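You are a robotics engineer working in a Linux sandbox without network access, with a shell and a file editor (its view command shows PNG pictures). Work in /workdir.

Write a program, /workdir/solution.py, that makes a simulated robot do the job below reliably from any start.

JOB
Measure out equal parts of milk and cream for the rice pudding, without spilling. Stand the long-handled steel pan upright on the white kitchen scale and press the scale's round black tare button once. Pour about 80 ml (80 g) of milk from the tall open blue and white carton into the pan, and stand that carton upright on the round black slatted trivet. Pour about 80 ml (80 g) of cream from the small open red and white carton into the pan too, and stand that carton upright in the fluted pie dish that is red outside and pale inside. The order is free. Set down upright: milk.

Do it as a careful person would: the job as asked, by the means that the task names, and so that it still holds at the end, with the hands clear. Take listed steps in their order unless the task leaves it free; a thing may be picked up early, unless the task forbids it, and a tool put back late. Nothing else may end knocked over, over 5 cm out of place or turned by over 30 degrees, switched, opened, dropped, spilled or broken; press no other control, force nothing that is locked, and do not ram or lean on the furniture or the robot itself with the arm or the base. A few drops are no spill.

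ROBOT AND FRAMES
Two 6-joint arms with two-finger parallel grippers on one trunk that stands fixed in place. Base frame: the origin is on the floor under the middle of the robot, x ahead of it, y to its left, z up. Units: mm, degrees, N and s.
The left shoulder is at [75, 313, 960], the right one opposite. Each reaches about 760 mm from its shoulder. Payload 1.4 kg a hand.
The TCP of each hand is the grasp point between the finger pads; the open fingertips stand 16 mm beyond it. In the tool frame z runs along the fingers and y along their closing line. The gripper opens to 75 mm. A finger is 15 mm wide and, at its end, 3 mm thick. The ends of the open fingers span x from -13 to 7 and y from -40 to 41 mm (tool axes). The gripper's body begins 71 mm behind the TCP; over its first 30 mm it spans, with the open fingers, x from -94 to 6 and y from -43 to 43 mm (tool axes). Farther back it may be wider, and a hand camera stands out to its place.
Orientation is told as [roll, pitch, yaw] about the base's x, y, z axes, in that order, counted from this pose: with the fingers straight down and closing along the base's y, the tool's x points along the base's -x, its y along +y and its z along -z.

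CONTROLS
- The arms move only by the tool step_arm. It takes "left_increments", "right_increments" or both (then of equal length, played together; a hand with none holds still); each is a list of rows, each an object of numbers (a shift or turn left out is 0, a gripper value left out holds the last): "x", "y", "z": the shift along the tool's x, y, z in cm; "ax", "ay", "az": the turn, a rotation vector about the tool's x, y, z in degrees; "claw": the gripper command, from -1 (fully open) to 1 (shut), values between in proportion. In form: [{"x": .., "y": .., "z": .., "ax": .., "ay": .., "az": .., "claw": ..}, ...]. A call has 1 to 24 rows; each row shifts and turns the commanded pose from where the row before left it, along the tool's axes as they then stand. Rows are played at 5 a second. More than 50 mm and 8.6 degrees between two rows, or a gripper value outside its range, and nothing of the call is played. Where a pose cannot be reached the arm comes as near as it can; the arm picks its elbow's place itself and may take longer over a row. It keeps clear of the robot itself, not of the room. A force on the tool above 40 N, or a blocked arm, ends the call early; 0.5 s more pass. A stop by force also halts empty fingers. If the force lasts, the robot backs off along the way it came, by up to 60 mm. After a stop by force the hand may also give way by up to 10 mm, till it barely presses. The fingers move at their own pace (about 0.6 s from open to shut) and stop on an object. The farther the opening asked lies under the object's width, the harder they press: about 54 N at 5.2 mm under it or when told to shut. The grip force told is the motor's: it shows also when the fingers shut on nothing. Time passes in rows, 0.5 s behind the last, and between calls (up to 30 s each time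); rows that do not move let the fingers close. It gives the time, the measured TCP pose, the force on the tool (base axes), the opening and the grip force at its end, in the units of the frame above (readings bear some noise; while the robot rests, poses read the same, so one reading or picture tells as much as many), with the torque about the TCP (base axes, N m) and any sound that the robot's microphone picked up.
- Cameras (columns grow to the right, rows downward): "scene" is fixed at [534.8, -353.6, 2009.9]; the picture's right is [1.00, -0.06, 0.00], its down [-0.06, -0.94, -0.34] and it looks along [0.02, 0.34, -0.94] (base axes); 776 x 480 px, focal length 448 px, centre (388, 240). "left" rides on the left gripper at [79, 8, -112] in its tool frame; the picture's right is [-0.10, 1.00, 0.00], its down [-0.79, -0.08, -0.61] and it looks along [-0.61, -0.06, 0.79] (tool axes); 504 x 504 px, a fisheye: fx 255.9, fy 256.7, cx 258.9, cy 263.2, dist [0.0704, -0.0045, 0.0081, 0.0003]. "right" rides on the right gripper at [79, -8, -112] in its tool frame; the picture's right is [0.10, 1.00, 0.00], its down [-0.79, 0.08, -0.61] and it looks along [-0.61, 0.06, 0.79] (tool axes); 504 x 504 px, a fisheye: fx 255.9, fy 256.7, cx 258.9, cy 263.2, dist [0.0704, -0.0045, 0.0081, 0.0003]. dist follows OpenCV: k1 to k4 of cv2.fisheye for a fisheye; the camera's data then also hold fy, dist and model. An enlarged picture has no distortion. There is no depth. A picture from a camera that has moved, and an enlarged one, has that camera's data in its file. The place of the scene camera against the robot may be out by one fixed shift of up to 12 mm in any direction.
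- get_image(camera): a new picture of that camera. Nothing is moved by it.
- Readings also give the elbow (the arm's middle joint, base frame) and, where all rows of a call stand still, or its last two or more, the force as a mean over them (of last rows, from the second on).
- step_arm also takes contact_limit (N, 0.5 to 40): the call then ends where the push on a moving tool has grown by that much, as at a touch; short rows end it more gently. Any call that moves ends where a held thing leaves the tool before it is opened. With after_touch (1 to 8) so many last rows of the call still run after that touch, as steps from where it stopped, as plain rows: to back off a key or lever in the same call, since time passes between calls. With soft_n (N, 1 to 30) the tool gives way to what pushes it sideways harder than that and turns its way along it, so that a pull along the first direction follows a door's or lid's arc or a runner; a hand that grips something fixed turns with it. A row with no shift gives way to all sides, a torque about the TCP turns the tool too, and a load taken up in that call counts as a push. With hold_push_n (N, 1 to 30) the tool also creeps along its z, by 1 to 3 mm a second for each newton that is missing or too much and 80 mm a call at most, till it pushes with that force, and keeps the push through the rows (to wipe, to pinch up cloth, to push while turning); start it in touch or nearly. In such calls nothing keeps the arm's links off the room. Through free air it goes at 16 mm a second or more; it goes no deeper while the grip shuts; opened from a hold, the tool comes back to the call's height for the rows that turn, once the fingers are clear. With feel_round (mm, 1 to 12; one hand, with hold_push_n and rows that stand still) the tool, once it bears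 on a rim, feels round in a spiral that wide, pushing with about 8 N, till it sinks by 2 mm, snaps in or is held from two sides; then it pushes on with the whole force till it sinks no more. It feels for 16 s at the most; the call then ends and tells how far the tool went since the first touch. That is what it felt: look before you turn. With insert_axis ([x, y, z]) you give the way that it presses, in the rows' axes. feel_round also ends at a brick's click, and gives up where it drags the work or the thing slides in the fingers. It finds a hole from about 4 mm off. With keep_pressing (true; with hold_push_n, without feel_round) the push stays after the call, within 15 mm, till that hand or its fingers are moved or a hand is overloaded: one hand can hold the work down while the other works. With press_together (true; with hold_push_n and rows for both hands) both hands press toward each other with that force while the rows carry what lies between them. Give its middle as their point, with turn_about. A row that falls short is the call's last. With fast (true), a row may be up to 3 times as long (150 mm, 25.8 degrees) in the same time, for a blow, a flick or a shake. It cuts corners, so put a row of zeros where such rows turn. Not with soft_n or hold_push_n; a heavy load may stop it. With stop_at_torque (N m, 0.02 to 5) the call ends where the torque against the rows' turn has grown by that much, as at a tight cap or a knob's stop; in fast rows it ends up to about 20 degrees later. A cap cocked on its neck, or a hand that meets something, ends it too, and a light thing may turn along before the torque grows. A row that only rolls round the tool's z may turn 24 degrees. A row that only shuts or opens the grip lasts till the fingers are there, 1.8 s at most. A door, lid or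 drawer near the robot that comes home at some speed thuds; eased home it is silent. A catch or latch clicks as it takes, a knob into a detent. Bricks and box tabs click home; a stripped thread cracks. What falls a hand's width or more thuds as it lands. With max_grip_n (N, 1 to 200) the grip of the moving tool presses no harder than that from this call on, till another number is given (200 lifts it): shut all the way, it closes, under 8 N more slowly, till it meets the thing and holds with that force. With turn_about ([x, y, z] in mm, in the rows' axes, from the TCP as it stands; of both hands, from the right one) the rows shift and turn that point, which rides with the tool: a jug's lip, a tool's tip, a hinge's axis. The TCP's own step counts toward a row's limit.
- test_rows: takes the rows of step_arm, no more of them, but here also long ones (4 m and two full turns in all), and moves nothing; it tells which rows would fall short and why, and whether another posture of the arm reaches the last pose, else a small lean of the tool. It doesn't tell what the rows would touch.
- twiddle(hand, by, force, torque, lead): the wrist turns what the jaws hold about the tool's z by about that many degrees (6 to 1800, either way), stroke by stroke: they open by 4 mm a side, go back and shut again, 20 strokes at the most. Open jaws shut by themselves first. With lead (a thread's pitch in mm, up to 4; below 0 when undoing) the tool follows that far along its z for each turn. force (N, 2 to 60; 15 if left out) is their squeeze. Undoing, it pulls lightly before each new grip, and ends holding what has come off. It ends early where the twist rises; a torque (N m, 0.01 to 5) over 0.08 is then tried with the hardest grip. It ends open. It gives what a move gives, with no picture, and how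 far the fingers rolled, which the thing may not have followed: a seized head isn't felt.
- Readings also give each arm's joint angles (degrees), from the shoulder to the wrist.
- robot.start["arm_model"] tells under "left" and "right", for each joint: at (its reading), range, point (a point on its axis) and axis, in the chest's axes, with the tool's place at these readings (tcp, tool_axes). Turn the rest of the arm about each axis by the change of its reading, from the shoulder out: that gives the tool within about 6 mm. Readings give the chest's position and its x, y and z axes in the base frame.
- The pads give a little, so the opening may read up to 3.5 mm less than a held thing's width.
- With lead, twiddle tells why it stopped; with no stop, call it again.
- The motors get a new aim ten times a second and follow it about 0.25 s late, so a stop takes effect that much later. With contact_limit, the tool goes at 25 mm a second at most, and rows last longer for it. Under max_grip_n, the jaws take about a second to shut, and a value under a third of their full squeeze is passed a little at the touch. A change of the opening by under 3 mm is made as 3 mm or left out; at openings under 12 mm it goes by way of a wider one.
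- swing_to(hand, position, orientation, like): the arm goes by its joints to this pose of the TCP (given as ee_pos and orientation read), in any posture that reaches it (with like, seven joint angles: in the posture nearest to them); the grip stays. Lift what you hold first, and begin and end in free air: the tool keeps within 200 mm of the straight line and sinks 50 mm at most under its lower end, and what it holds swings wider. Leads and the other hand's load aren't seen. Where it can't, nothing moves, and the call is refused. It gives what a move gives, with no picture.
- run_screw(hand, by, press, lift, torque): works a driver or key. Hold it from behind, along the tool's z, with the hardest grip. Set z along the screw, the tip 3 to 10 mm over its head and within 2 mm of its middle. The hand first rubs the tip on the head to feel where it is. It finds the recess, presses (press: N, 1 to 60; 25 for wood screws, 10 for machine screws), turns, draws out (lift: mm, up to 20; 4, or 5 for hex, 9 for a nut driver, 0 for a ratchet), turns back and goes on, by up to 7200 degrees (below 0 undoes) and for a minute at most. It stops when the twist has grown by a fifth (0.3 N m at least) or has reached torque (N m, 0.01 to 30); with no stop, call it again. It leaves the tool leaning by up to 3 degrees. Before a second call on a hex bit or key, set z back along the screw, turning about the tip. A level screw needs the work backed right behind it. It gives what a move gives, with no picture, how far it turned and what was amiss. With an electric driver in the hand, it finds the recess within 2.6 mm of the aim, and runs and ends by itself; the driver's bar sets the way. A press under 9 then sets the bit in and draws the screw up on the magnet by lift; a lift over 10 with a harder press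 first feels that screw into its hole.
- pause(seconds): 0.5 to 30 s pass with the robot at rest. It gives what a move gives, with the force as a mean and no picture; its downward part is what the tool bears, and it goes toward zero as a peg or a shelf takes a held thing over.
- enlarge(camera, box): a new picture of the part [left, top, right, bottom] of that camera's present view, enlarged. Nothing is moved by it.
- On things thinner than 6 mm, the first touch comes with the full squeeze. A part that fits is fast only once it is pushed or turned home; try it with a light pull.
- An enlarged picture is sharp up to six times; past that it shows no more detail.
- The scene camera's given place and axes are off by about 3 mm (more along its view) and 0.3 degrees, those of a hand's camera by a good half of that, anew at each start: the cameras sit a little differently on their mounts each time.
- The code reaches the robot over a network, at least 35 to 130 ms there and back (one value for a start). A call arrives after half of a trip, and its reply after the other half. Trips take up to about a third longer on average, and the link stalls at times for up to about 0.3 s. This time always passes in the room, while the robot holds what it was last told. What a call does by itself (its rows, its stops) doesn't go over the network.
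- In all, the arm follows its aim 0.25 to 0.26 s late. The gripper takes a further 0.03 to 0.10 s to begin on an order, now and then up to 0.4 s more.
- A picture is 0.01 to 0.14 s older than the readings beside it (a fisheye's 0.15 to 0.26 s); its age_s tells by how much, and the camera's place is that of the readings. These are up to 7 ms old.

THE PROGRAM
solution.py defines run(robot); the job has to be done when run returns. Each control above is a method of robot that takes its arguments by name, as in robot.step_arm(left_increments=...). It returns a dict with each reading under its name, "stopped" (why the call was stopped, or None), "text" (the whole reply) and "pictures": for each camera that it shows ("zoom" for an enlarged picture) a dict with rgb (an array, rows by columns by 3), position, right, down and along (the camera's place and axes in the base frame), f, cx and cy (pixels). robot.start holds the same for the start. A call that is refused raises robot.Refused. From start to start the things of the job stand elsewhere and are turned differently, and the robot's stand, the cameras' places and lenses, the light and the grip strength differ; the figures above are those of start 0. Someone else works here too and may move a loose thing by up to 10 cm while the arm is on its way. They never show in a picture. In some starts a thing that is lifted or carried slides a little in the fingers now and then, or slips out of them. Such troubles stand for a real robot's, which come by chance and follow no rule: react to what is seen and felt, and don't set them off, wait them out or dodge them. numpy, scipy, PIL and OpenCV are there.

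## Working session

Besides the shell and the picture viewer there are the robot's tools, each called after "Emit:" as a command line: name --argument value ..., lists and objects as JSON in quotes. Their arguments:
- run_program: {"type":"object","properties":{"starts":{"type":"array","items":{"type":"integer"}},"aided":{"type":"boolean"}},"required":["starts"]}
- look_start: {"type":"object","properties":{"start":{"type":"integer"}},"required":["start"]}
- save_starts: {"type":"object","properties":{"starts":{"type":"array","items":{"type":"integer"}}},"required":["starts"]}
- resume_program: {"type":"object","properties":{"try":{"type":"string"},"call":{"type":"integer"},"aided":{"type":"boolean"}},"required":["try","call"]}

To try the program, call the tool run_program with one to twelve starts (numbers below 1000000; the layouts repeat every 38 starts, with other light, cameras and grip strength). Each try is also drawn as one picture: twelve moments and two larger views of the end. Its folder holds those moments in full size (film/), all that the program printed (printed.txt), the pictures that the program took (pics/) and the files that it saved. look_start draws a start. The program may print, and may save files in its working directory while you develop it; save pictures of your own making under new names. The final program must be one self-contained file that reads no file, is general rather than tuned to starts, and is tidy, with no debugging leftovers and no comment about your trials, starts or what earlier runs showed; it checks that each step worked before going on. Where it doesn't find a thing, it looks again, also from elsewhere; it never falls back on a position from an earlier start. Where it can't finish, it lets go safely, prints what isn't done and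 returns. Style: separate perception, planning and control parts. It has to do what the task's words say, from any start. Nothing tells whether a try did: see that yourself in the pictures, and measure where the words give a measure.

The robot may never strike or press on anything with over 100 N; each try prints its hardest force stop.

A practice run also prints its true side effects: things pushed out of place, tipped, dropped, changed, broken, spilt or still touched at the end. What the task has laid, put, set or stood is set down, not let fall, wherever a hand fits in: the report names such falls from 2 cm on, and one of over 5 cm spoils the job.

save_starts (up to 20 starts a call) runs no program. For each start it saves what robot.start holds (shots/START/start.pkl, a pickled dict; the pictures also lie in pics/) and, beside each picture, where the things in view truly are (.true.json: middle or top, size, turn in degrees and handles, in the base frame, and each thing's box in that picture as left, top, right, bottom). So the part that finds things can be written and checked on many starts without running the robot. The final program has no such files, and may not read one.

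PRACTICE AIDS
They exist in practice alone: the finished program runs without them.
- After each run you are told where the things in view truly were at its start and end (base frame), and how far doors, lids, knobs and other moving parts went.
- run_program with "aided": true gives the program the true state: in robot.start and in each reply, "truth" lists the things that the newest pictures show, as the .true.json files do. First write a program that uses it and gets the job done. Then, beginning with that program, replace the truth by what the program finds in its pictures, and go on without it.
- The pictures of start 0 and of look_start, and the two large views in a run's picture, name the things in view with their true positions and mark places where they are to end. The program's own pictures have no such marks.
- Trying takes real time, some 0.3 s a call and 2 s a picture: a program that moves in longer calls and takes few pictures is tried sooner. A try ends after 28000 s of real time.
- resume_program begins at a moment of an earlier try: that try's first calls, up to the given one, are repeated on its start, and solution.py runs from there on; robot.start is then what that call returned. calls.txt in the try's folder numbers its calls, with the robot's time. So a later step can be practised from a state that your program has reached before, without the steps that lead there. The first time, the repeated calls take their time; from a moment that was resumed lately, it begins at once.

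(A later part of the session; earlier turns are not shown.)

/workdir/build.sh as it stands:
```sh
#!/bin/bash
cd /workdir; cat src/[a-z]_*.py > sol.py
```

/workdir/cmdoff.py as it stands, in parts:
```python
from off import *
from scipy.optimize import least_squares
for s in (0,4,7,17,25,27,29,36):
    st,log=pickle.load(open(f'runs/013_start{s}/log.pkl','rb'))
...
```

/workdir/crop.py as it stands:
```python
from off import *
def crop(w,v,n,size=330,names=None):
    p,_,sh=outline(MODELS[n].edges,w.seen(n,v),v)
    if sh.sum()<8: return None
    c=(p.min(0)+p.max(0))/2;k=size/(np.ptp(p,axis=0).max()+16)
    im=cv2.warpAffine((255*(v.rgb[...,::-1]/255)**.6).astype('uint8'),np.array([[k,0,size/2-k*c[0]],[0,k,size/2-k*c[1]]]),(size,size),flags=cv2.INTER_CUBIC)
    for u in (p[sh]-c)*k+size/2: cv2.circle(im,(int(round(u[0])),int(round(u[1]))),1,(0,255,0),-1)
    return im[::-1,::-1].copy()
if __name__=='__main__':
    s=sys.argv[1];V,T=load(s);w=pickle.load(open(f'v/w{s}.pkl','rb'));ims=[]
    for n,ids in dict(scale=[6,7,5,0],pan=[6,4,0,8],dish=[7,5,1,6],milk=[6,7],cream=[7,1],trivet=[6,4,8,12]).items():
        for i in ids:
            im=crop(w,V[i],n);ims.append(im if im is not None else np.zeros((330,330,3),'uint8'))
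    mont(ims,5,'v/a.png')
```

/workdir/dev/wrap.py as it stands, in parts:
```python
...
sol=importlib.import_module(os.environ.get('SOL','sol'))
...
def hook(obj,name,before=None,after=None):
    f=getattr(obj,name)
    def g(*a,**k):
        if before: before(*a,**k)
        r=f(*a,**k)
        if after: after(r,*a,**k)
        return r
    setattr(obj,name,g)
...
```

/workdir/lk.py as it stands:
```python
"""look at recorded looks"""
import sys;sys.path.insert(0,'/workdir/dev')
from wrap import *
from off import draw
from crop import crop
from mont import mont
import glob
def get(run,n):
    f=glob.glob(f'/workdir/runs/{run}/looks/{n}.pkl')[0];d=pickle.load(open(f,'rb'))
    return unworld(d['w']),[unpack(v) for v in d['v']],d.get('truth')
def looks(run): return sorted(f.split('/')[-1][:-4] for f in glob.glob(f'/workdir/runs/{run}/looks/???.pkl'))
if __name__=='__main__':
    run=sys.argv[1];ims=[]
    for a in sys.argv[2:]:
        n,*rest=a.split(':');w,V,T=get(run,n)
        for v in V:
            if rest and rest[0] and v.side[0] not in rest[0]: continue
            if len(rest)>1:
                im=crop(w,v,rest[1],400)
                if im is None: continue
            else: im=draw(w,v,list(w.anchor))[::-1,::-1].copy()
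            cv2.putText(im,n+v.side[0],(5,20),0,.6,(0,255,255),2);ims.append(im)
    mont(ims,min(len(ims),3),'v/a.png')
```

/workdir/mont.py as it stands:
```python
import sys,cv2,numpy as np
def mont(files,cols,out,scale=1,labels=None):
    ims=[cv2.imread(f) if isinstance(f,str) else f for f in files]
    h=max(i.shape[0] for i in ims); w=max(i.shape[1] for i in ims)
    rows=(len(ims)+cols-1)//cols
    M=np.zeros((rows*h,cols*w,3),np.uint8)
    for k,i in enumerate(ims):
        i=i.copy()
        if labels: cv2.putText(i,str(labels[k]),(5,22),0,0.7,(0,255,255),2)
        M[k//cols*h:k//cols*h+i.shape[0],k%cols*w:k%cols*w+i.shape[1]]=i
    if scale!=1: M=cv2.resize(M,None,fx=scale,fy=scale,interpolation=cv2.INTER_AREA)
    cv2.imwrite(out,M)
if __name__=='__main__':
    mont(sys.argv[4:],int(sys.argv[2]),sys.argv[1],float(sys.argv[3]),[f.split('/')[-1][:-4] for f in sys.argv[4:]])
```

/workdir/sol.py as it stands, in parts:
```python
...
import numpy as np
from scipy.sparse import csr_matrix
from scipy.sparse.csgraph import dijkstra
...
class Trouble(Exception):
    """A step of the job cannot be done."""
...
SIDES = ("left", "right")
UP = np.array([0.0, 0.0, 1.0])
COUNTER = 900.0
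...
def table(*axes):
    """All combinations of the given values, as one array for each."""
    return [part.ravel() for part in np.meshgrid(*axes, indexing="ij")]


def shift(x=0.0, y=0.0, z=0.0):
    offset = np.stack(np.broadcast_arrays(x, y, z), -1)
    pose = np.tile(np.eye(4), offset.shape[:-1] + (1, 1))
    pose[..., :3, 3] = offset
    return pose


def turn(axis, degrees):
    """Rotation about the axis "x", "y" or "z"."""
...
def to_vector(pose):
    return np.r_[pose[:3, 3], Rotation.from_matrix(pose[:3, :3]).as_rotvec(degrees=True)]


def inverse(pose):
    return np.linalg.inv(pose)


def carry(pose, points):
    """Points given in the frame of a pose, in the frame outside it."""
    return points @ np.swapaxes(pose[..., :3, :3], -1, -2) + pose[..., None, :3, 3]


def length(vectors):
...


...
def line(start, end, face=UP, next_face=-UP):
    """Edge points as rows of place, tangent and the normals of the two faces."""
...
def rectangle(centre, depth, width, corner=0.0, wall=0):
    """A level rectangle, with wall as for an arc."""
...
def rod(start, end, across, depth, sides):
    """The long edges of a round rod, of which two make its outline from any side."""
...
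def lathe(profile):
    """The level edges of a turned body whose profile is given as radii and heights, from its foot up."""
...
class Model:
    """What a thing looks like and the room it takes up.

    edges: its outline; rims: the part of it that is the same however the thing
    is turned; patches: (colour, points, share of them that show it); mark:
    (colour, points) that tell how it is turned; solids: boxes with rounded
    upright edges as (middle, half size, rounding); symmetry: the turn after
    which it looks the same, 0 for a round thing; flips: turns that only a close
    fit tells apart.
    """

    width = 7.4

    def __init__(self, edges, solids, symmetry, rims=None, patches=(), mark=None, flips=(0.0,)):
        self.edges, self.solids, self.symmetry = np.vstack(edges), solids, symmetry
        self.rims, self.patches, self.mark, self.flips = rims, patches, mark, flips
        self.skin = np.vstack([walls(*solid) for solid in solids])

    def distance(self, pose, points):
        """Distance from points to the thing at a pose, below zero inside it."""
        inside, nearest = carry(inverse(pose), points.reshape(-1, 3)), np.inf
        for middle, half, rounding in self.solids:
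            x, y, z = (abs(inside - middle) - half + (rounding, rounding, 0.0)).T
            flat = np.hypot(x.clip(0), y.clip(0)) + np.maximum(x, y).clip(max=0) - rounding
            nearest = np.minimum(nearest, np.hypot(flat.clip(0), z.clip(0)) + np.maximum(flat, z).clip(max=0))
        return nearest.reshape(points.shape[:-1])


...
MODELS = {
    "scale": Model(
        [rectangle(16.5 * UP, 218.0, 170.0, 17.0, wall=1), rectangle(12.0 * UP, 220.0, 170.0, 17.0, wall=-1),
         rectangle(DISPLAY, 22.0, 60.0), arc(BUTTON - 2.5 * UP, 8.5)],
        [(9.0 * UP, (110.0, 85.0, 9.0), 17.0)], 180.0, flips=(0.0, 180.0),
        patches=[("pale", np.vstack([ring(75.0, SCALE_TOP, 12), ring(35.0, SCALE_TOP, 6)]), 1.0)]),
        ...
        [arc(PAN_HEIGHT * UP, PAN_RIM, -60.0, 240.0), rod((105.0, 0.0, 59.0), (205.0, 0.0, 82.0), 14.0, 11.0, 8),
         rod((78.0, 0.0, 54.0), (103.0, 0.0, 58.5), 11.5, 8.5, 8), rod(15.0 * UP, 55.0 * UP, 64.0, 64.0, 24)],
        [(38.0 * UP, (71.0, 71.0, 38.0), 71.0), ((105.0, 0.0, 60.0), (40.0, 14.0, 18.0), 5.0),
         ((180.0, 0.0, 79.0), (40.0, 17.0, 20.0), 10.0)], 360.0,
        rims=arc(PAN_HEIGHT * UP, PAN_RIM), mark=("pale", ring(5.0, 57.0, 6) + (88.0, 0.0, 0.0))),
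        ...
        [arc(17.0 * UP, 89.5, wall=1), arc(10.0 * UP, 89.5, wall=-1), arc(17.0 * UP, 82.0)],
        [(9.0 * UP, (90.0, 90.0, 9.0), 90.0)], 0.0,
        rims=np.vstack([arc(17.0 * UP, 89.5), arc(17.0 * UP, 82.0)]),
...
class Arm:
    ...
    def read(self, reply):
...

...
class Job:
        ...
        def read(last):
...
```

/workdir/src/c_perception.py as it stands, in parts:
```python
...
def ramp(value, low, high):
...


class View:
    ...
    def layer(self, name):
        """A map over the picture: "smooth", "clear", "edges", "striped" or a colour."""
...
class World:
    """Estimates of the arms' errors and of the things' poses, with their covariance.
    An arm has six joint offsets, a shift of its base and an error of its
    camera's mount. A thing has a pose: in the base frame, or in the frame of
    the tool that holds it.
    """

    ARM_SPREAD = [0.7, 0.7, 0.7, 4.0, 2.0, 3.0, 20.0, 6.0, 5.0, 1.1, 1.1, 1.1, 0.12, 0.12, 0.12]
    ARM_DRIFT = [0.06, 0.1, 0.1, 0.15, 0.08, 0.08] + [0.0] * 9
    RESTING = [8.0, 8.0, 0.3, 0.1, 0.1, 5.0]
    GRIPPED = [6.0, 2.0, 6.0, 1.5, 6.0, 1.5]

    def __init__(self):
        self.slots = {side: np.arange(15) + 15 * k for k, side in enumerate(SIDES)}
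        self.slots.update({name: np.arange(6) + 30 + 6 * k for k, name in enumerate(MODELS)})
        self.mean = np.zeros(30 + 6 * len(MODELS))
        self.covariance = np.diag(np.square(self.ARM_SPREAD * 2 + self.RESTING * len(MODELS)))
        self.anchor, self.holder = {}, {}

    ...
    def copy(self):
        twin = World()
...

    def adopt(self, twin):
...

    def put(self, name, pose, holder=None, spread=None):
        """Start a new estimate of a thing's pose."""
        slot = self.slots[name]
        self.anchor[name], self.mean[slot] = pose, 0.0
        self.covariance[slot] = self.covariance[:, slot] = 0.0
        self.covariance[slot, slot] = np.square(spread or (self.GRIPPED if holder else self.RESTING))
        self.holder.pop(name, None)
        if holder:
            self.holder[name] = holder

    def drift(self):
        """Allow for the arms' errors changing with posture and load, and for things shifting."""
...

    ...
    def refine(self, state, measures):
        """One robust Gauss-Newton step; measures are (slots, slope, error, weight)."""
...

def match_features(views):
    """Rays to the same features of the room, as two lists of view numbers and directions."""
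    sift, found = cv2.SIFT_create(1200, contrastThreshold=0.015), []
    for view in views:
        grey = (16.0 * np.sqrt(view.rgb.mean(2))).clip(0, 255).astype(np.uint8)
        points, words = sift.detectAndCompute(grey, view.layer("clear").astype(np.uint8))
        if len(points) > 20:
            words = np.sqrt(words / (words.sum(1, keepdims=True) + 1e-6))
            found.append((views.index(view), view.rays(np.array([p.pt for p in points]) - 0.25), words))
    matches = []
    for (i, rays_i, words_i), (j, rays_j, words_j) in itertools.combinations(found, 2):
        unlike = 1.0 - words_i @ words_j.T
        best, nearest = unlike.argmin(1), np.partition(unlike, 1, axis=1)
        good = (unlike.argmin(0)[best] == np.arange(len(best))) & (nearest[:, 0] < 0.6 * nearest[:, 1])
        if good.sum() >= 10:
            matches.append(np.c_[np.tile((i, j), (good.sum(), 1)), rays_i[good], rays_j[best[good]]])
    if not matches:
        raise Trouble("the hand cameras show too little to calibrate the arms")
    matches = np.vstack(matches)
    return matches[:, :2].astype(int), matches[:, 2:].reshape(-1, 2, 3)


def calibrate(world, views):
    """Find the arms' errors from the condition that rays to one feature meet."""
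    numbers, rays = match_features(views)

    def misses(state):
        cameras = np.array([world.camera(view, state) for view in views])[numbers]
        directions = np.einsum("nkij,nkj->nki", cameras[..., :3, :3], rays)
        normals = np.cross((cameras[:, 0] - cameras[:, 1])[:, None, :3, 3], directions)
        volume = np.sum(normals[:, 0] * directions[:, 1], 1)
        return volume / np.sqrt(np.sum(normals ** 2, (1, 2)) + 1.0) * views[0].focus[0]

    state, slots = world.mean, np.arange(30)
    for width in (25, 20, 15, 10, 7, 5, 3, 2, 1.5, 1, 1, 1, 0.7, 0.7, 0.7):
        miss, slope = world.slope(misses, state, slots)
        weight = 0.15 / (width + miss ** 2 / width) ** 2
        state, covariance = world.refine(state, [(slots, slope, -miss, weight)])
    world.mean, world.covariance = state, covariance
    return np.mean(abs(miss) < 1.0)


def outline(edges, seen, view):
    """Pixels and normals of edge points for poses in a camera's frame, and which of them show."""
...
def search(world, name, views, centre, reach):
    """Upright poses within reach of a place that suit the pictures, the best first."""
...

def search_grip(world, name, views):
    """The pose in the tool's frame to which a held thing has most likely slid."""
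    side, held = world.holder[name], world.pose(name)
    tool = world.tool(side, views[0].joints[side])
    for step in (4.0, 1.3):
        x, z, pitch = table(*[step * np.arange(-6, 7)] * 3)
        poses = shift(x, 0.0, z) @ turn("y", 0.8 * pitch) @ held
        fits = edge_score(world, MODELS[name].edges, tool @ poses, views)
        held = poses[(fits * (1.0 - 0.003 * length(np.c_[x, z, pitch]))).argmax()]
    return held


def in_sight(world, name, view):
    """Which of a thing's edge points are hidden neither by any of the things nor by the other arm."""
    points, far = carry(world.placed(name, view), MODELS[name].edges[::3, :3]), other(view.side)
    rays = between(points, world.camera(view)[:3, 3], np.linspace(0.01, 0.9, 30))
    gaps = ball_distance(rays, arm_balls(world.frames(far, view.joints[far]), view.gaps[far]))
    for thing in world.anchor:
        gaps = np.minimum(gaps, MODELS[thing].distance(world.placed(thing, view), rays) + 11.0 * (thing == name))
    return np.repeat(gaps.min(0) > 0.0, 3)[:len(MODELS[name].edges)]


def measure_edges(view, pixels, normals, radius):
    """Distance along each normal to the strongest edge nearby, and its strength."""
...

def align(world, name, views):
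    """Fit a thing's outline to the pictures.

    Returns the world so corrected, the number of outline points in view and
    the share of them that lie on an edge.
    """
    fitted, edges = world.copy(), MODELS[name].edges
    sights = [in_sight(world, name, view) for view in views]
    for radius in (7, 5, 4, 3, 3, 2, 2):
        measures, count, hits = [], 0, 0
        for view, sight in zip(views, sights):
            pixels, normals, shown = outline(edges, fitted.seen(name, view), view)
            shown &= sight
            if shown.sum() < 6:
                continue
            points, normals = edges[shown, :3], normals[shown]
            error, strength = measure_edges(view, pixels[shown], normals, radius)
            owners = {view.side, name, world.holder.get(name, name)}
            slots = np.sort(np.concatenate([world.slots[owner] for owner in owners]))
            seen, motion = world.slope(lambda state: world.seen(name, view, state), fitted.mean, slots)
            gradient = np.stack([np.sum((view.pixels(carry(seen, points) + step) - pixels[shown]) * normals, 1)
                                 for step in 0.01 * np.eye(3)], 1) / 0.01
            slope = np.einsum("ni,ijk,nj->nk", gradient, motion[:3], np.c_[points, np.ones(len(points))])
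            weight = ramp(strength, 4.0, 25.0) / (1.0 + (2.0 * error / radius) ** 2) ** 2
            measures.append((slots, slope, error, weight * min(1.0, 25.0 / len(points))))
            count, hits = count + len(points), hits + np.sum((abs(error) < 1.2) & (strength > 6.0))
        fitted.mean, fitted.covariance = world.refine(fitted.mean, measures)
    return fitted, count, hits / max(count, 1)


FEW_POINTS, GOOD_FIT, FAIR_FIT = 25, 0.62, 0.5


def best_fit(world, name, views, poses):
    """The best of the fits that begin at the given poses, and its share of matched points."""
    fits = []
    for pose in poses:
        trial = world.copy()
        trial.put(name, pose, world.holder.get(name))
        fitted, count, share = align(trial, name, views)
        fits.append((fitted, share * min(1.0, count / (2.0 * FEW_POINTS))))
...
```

```bash
cd /workdir; python - <<'EOF'
p='src/b_models.py';s=open(p).read()
s=s.replace('''         rod((78.0, 0.0, 54.0), (103.0, 0.0, 58.5), 11.5, 8.5, 8), rod(15.0 * UP, 55.0 * UP, 64.0, 64.0, 24)],''','''         rod((78.0, 0.0, 54.0), (103.0, 0.0, 58.5), 11.5, 8.5, 8), rod(5.0 * UP, 60.0 * UP, 65.7, 65.7, 24),
         lathe([(0.0, 0.0), (61.0, 0.0), (64.3, 1.5), (65.7, 5.0), (65.7, 60.0)])],''')
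s=s.replace('''    fit tells apart.
''','''    fit tells apart; crispness: the share of its outline that pictures usually show.
''')
s=s.replace('''patches=(), mark=None, flips=(0.0,)):
        self.edges, self.solids, self.symmetry = np.vstack(edges), solids, symmetry
''','''patches=(), mark=None, flips=(0.0,), crispness=0.88):
        self.edges, self.solids, self.symmetry, self.crispness = np.vstack(edges), solids, symmetry, crispness
''')
s=s.replace('''(40.0, 17.0, 20.0), 10.0)], 360.0,''','''(40.0, 17.0, 20.0), 10.0)], 360.0, crispness=0.74,''')
s=s.replace('''[(9.0 * UP, (90.0, 90.0, 9.0), 90.0)], 0.0,''','''[(9.0 * UP, (90.0, 90.0, 9.0), 90.0)], 0.0, crispness=0.66,''')
open(p,'w').write(s)

p='src/c_perception.py';s=open(p).read()
old=s[s.index('def match_features'):s.index('def calibrate')]
new='''def features(view):
    """The rays to the distinct spots of a picture, and the words that describe them."""
    grey = (16.0 * np.sqrt(view.rgb.mean(2))).clip(0, 255).astype(np.uint8)
    sift = cv2.SIFT_create(1200, contrastThreshold=0.015)
    spots, words = sift.detectAndCompute(grey, view.layer("clear").astype(np.uint8))
    if len(spots) < 3:
        return np.zeros((3, 3)), np.zeros((3, 128))
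    return view.rays(np.array([spot.pt for spot in spots]) - 0.25), np.sqrt(words / (words.sum(1)[:, None] + 1e-6))


def match(first, second):
    """Pairs of rays to the same features in two pictures."""
    unlike = 1.0 - first[1] @ second[1].T
    best, nearest = unlike.argmin(1), np.partition(unlike, 1, axis=1)
    good = (unlike.argmin(0)[best] == np.arange(len(best))) & (nearest[:, 0] < 0.6 * nearest[:, 1])
    return np.stack([first[0][good], second[0][best[good]]], 1)


'''
s=s.replace(old,new)
s=s.replace('''    numbers, rays = match_features(views)
''','''    found = [features(view) for view in views]
    pairs = {(i, j): match(found[i], found[j]) for i, j in itertools.combinations(range(len(views)), 2)}
    pairs = {key: rays for key, rays in pairs.items() if len(rays) >= 10}
    if not pairs:
        raise Trouble("the hand cameras show too little to calibrate the arms")
    numbers, rays = np.repeat(list(pairs), [len(rays) for rays in pairs.values()], 0), np.vstack(list(pairs.values()))
''')
old=s[s.index('def search_grip'):s.index('def in_sight')]
s=s.replace(old,'')
old=s[s.index('def align'):]
new='''def align(world, name, views):
    """Fit a thing's outline to the pictures.

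    Returns the world so corrected, the number of distinct outline points in
    view and the quality of the fit, which is about 1 for the true pose.
    """
    fitted, edges = world.copy(), MODELS[name].edges
    sights = [in_sight(world, name, view) for view in views]
    for radius in (15, 11) * (name in world.holder) + (7, 5, 4, 3, 3, 2, 2):
        measures, count, hits = [], 0.0, 0.0
        for view, sight in zip(views, sights):
            pixels, normals, shown = outline(edges, fitted.seen(name, view), view)
            shown &= sight
            if shown.sum() < 6:
                continue
            points, pixels, normals = edges[shown, :3], pixels[shown], normals[shown]
            error, strength = measure_edges(view, pixels, normals, radius)
            owners = {view.side, name, world.holder.get(name, name)}
            slots = np.sort(np.concatenate([world.slots[owner] for owner in owners]))
            seen, motion = world.slope(lambda state: world.seen(name, view, state), fitted.mean, slots)
            gradient = np.stack([np.sum((view.pixels(carry(seen, points) + step) - pixels) * normals, 1)
                                 for step in 0.01 * np.eye(3)], 1) / 0.01
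            slope = np.einsum("ni,ijk,nj->nk", gradient, motion[:3], np.c_[points, np.ones(len(points))])
            distinct = 1.0 / np.exp(-cdist(pixels, pixels, "sqeuclidean") / 6.0).sum(1)
            weight = distinct * ramp(strength, 4.0, 25.0) / (1.0 + (2.0 * error / radius) ** 2) ** 2
            measures.append((slots, slope, error, weight * min(1.0, 25.0 / distinct.sum())))
            count, hits = count + distinct.sum(), hits + distinct @ ((abs(error) < 1.2) & (strength > 6.0))
        fitted.mean, fitted.covariance = world.refine(fitted.mean, measures)
    return fitted, count, hits / max(count, 1.0) / MODELS[name].crispness


FEW_POINTS, GOOD_FIT, FAIR_FIT = 20.0, 0.8, 0.68


def best_fit(world, name, views, poses):
    """The best of the fits that begin at the given poses, and its quality."""
    fits = []
    for pose in poses:
        trial = world.copy()
        trial.put(name, pose, world.holder.get(name))
        fitted, count, quality = align(trial, name, views)
        fits.append((fitted, quality * min(1.0, count / (3.0 * FEW_POINTS))))
    return max(fits, key=lambda fit: fit[1])


def detect(world, name, views):
    """Look for a thing all over the counter; tells whether it is found."""
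    fitted, quality = best_fit(world, name, views, search(world, name, views, (600.0, 0.0, COUNTER), (320.0, 560.0)))
    if quality > FAIR_FIT:
        world.adopt(fitted)
    return quality > FAIR_FIT


def track(world, name, views, may_have_moved=True):
    """Follow a known thing, which may have been moved or have slid; tells whether it is seen."""
    fitted, count, quality = align(world, name, views)
    if count < FEW_POINTS:
        return False
    if quality < GOOD_FIT and may_have_moved:
        if name in world.holder:
            x, pitch = table((-12.0, 0.0, 12.0), (-14.0, 0.0, 14.0))
            poses = shift(x) @ turn("y", pitch) @ world.pose(name)
        else:
            poses = search(world, name, views, world.pose(name)[:3, 3], (126.0, 126.0))
        moved, new_quality = best_fit(world, name, views, poses)
        if new_quality > max(quality + 0.15, GOOD_FIT):
            fitted, quality = moved, new_quality
    if quality > FAIR_FIT:
        world.adopt(fitted)
    return quality > FAIR_FIT


def follow_print(world, name, earlier, view):
    """Follow a held carton by its print from one picture of its hand to the next; tells whether that worked."""
    model, held, lens = MODELS[name], world.pose(name), view.mount
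    rays = match(features(earlier), features(view)) @ lens[:3, :3].T
    points = np.tile(lens[:3, 3], (len(rays), 1))
    for _ in range(20):
        points = points + model.distance(held, points).clip(max=50.0)[:, None] * rays[:, 0]
    printed = model.distance(held, points) < 0.5
    if printed.sum() < 7:
        return False

    def motion(slide):
        return shift(slide[0], 0.0, slide[1]) @ turn("y", slide[2])

    def misses(slide):
        sights = carry(motion(slide), points[printed]) - lens[:3, 3]
        return (sights / length(sights)[:, None] - rays[printed, 1]) * view.focus[0]

    slide = np.zeros(3)
    for width in (20.0, 4.0, 1.0):
        slide = least_squares(lambda slide: np.r_[misses(slide).ravel(), 0.1 * slide], slide,
                              loss="cauchy", f_scale=width).x
    agreed = length(misses(slide)) < 2.0
    if agreed.sum() < max(6, 0.5 * len(agreed)):
        return False
    if length(slide) > 1.5:
        world.put(name, motion(slide) @ held, view.side, np.multiply(World.GRIPPED, 0.5))
    return True
'''
s=s.replace(old,new)
s=s.replace("GRIPPED = [6.0, 2.0, 6.0, 1.5, 6.0, 1.5]","GRIPPED = [5.0, 2.5, 5.0, 3.0, 6.0, 3.0]")
s=s.replace("np.square(spread or (self.GRIPPED if holder else self.RESTING))","np.square(self.GRIPPED if holder else self.RESTING) * doubt")
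s=s.replace("def put(self, name, pose, holder=None, spread=None):","def put(self, name, pose, holder=None, doubt=1.0):")
s=s.replace("view.side, np.multiply(World.GRIPPED, 0.5))","view.side, 0.25)")
open(p,'w').write(s)
p='src/a_geometry.py';s=open(p).read()
s=s.replace("from scipy.sparse import csr_matrix","from scipy.optimize import least_squares\nfrom scipy.sparse import csr_matrix")
open(p,'w').write(s)
EOF
./build.sh; cat > t3.py <<'EOF'
from lk import *
import sol
run=sys.argv[1];L=looks(run)[7:];prev=None
fits=[]
hook(sol,'align',after=lambda r,w,n,v,*a:fits.append((n,r[1],r[2])))
ols=sol.least_squares;sl=[]
sol.least_squares=lambda *a,**k:(lambda r:(sl.append((r.x,len(r.fun)//3-1)),r)[1])(ols(*a,**k))
for n in L:
    w,V,T=get(run,n);w.drift();o=n
    for name in w.anchor:
        fits.clear();P=w.pose(name);fl=True
        if name in w.holder and name!='pan' and prev and name in prev[0].holder:
            k=SIDES.index(w.holder[name]);ok=follow_print(w,name,prev[1][k],V[k]);o+=f' <print {ok} {sl[-1] if sl else 0}>';fl=not ok;sl.clear()
        track(w,name,V,fl);d=to_vector(inverse(P)@w.pose(name))
        o+=' %s %d:'%(name[:3].upper() if name in w.holder else name[:3],fits[0][1])+'/'.join('%.0f'%(100*f[2]) for f in fits)
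        if length(d[:3])>5 or (name in w.holder and length(d)>3): o+=' D%s'%d
    print(o);prev=w,V
EOF
python t3.py 014_start13
```

```text
035 sca 134:104 dis 57:114 mil 122:105 cre 50:109 pan 145:103 tri 23:80/152
039 sca 120:104 dis 45:114 mil 121:110 cre 50:108 pan 142:100 tri 12:122
045 sca 121:104 dis 45:114 mil 117:110 cre 50:107 pan 142:94 tri 11:111
051 sca 120:102 dis 45:114 mil 117:109 cre 50:110 pan 142:95 tri 3:45
062 sca 123:104 dis 45:114 mil 120:111 cre 50:110 PAN 92:98 D[-4.1  1.2 -2.9 -1.8  1.7 -0.4] tri 4:0
066 sca 188:102 dis 102:113 mil 62:101 cre 82:109 PAN 90:121 D[-3.8  1.7 -4.2 -0.6  2.3  0.4] tri 5:45
070 sca 35:99 dis 61:114 mil 36:75/70/71 cre 105:97 PAN 93:104 D[-4.1  1.4 -4.2 -0.7  2.3  0.3] tri 0:0
074 sca 30:110 dis 45:114 mil 26:95 cre 80:99 PAN 105:104 D[-4.3  1.9 -5.1  0.5  2.6  0.5] tri 0:0
078 sca 137:100 dis 46:112 mil 22:61/52 cre 111:104 PAN 108:105 D[-3.7  0.8 -2.6 -2.1  0.9  0.2] tri 47:61/110/110
082 sca 135:99 dis 45:114 mil 26:89 cre 110:104 PAN 108:106 D[-3.5  0.6 -2.7 -2.1  0.9  0.1] tri 36:116
088 sca 136:100 dis 45:114 mil 26:89 cre 109:106 PAN 107:111 D[-4.1  0.7 -3.4 -1.8  1.8  0.8] tri 35:129
097 sca 124:98 dis 70:114 mil 26:86 cre 111:104 pan 167:79/64/54 tri 41:112
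102 sca 164:106 dis 84:110 mil 155:109 cre 94:107 pan 164:104 tri 72:88
106 sca 133:105 dis 85:110 mil 105:107 cre 85:106 pan 136:111 tri 125:98
112 sca 153:106 dis 95:109 mil 128:104 cre 99:104 pan 126:111 tri 131:99
116 sca 174:92 dis 71:108 mil 97:106 cre 26:102 pan 131:105 tri 134:92
123 sca 170:98 dis 65:111 mil 93:102 cre 17:98 pan 110:98 tri 134:92
129 sca 167:92 dis 62:112 mil 83:104 cre 13:105 pan 93:104 tri 133:92
138 sca 174:101 dis 76:103 mil 99:105 cre 37:102 pan 140:109 tri 135:95
143 sca 152:110 dis 97:109 mil 127:106 cre 99:102 pan 129:108 tri 131:96
147 sca 131:111 dis 86:108 mil 118:102 cre 84:106 pan 132:105 tri 124:99
152 sca 119:110 dis 74:113 mil 139:109 cre 49:114 pan 164:109 tri 147:94
156 sca 82:110 dis 47:114 mil 132:93 cre 49:112 pan 121:110 tri 108:101
162 sca 82:111 dis 47:112 mil 118:96 cre 49:110 pan 103:110 tri 99:96
168 sca 83:112 dis 47:114 mil 118:83 cre 49:114 pan 101:112 tri 99:97
179 sca 69:111 dis 47:114 MIL 58:92 D[-9.2  2.7 -5.2  1.4  5.3  0.4] cre 49:110 pan 96:103 tri 72:104
183 sca 98:108 dis 29:85 <print True (array([ 0., -0., -0.]), 149)> MIL 79:73 cre 0:0 pan 138:108 tri 57:91
188 sca 96:108 dis 29:85 <print True (array([0.1, 0.1, 0.1]), 75)> MIL 95:59 cre 0:0 pan 168:109 tri 37:114
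194 sca 131:108 dis 56:103 <print True (array([-0. , -0. , -0.1]), 72)> MIL 97:62 cre 25:92 pan 208:114 tri 31:93
303 sca 98:105 dis 29:92 <print True (array([0.1, 0. , 0.1]), 52)> MIL 90:90 D[ 7.   2.3 -2.   0.6 -1.4  0.5] cre 0:0 pan 171:106 tri 34:90
307 sca 112:105 dis 31:91 <print True (array([-0.1, -0.1, -0.2]), 61)> MIL 72:94 D[ 5.2  0.8 -0.4 -0.1 -1.  -1.1] cre 0:0 pan 169:106 tri 51:96
313 sca 116:107 dis 29:91 <print True (array([0.1, 0. , 0.1]), 132)> MIL 72:99 cre 0:0 pan 167:102 tri 42:92
322 sca 123:105 dis 36:95 mil 125:101 cre 5:114 pan 170:106 tri 79:86
326 sca 172:106 dis 57:98 mil 141:103 cre 38:101 pan 190:108 tri 144:72/115 D[-3.4 -5.7 -0.1 -0.1 -0.2  0. ]
330 sca 162:105 dis 69:99 mil 102:106 cre 34:102 pan 172:111 tri 108:85
334 sca 103:107 dis 113:110 mil 85:110 cre 90:91 pan 86:92 tri 81:104
338 sca 98:107 dis 118:110 mil 80:109 cre 90:99 pan 86:100 tri 80:103
344 sca 95:105 dis 111:107 mil 68:109 cre 90:96 pan 88:96 tri 77:100
350 sca 94:104 dis 111:110 mil 68:107 cre 90:98 pan 90:103 tri 76:102
361 sca 101:108 dis 102:102 mil 64:105 CRE 59:87 D[ 5.9  1.4  5.   0.5 -3.1  0.1] pan 84:105 tri 75:104
365 sca 132:107 dis 108:97 mil 10:78 <print True (array([-0.,  0.,  0.]), 155)> CRE 66:95 D[ 5.9  2.   3.6  1.  -3.   0.4] pan 125:110 tri 6:79
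370 sca 123:109 dis 88:100 mil 44:86 <print True (array([ 0.1, -0. ,  0.1]), 97)> CRE 60:67 pan 191:117 tri 10:98
376 sca 127:106 dis 82:101 mil 0:0 <print True (array([-0. , -0. , -0.1]), 98)> CRE 59:100 D[ 4.2  1.4  1.5  0.4 -1.3 -0.6] pan 177:105 tri 36:84
452 sca 124:108 dis 85:100 mil 44:92 <print True (array([0. , 0.2, 0.3]), 86)> CRE 63:85 pan 181:119 tri 9:97
456 sca 126:104 dis 92:103 mil 46:95 <print True (array([ 0. , -0.1, -0. ]), 124)> CRE 65:81 pan 177:111 tri 0:0
460 sca 93:104 dis 122:95 mil 0:0 <print True (array([-0. ,  0. , -0.1]), 123)> CRE 54:98 D[ 2.8  1.  -0.5  0.3 -1.  -0.5] pan 116:104 tri 0:0
465 sca 93:105 dis 107:96 mil 0:0 <print True (array([0., 0., 0.]), 140)> CRE 57:96 pan 104:112 tri 0:0
471 sca 93:105 dis 143:92 mil 0:0 <print True (array([-0., -0., -0.]), 170)> CRE 32:91 pan 104:115 tri 0:0
480 sca 99:101 dis 120:103 mil 0:0 cre 60:89 pan 116:109 tri 0:0
484 sca 68:103 dis 120:102 mil 57:111 cre 55:83 pan 74:111 tri 68:108
488 sca 122:97 dis 103:104 mil 57:109 cre 52:85 pan 157:115 tri 67:107
492 sca 132:102 dis 83:113 mil 105:109 cre 40:77/77 pan 129:113 tri 106:101
495 sca 131:101 dis 83:112 mil 105:109 cre 40:78/74 pan 129:111 tri 106:100
```

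```bash
cd /workdir; cat > t2.py <<'EOF'
from lk import *
def edges(W,H,c,ct):
    E=[rectangle(0*UP,W,W,c,wall=-1),rectangle(H*UP,W-ct,W-ct,c,wall=1)]
    for q in range(4):
        for a in (0,30,60,90):
            R=turn('z',90*q)[:3,:3];p=R@(np.array([1,1,0])*(W/2-c)+c*turn('z',a)[:3,0])
            E.append(line(p,p+H*UP,R@turn('z',max(a-15,0))[:3,0],R@turn('z',min(a+15,90))[:3,0]))
    return np.vstack(E)
for name,ns,x in(('milk',('035','051','062','102','147','152','156','162','168','322','326','334','492'),[66.5,220.5,1,0]),('cream',('066','074','082','097','102','147','334','338','344','350','480','484','492'),[53,120.5,1,0])):
  D=[get('014_start13',n) for n in ns]
  def ev(x):
    MODELS[name].edges=edges(*x);return np.mean([align(w,name,V)[2] for w,V,T in D])
  print(np.mean([align(w,name,V)[2] for w,V,T in D]))
  x=np.array(x,float);b=ev(x);print(b)
  for it in range(2):
   for k,st in((2,1.5),(0,.6),(1,.8),(3,1)):
    for sg in(1,-1):
        ok=0
        while 1:
            y=x.copy();y[k]+=sg*st
            if y[2]<0: break
            e=ev(y)
            if e>b: x,b,ok=y,e,1
            else: break
        if ok: break
   print(x,round(b,3),flush=True)
EOF
time python t2.py;  cat > t1.py <<'EOF'
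from lk import *
def dr(w,v,n,k=2):
    im=cv2.resize((255*(v.rgb[...,::-1]/255)**.7).astype('uint8'),None,fx=k,fy=k,interpolation=cv2.INTER_CUBIC)
    p,_,sh=outline(MODELS[n].edges,w.seen(n,v),v)
    for u in (p[sh]+.5)*k-.5: cv2.circle(im,(int(round(u[0])),int(round(u[1]))),2,(0,255,0),-1)
    c=(504*k-k*np.median(p[sh],0)).clip(350,504*k-350).astype(int)
    return im[::-1,::-1][c[1]-350:c[1]+350,c[0]-240:c[0]+240].copy()
ims=[]
for n,k,name,z in(('168',0,'milk',2),('062',0,'milk',2),('322',0,'milk',2),('350',1,'cream',2),('480',1,'cream',2),('492',1,'cream',6)):
    w,V,T=get('014_start13',n);w=align(w,name,V)[0];ims.append(dr(w,V[k],name,z))
mont(ims,3,'v/a.png')
EOF
python t1.py
```

```text
0.9385198676576665
0.9349281343151886
[ 67.1 220.5   1.    1. ] 0.95
[ 67.1 220.5   1.    1. ] 0.95
0.9350116798729823
0.9286694068702895
[ 53.6 120.5   1.    0. ] 0.93
[ 53.6 120.5   1.    0. ] 0.93
real	0m32.754s
user	0m32.551s
sys	0m0.231s
```

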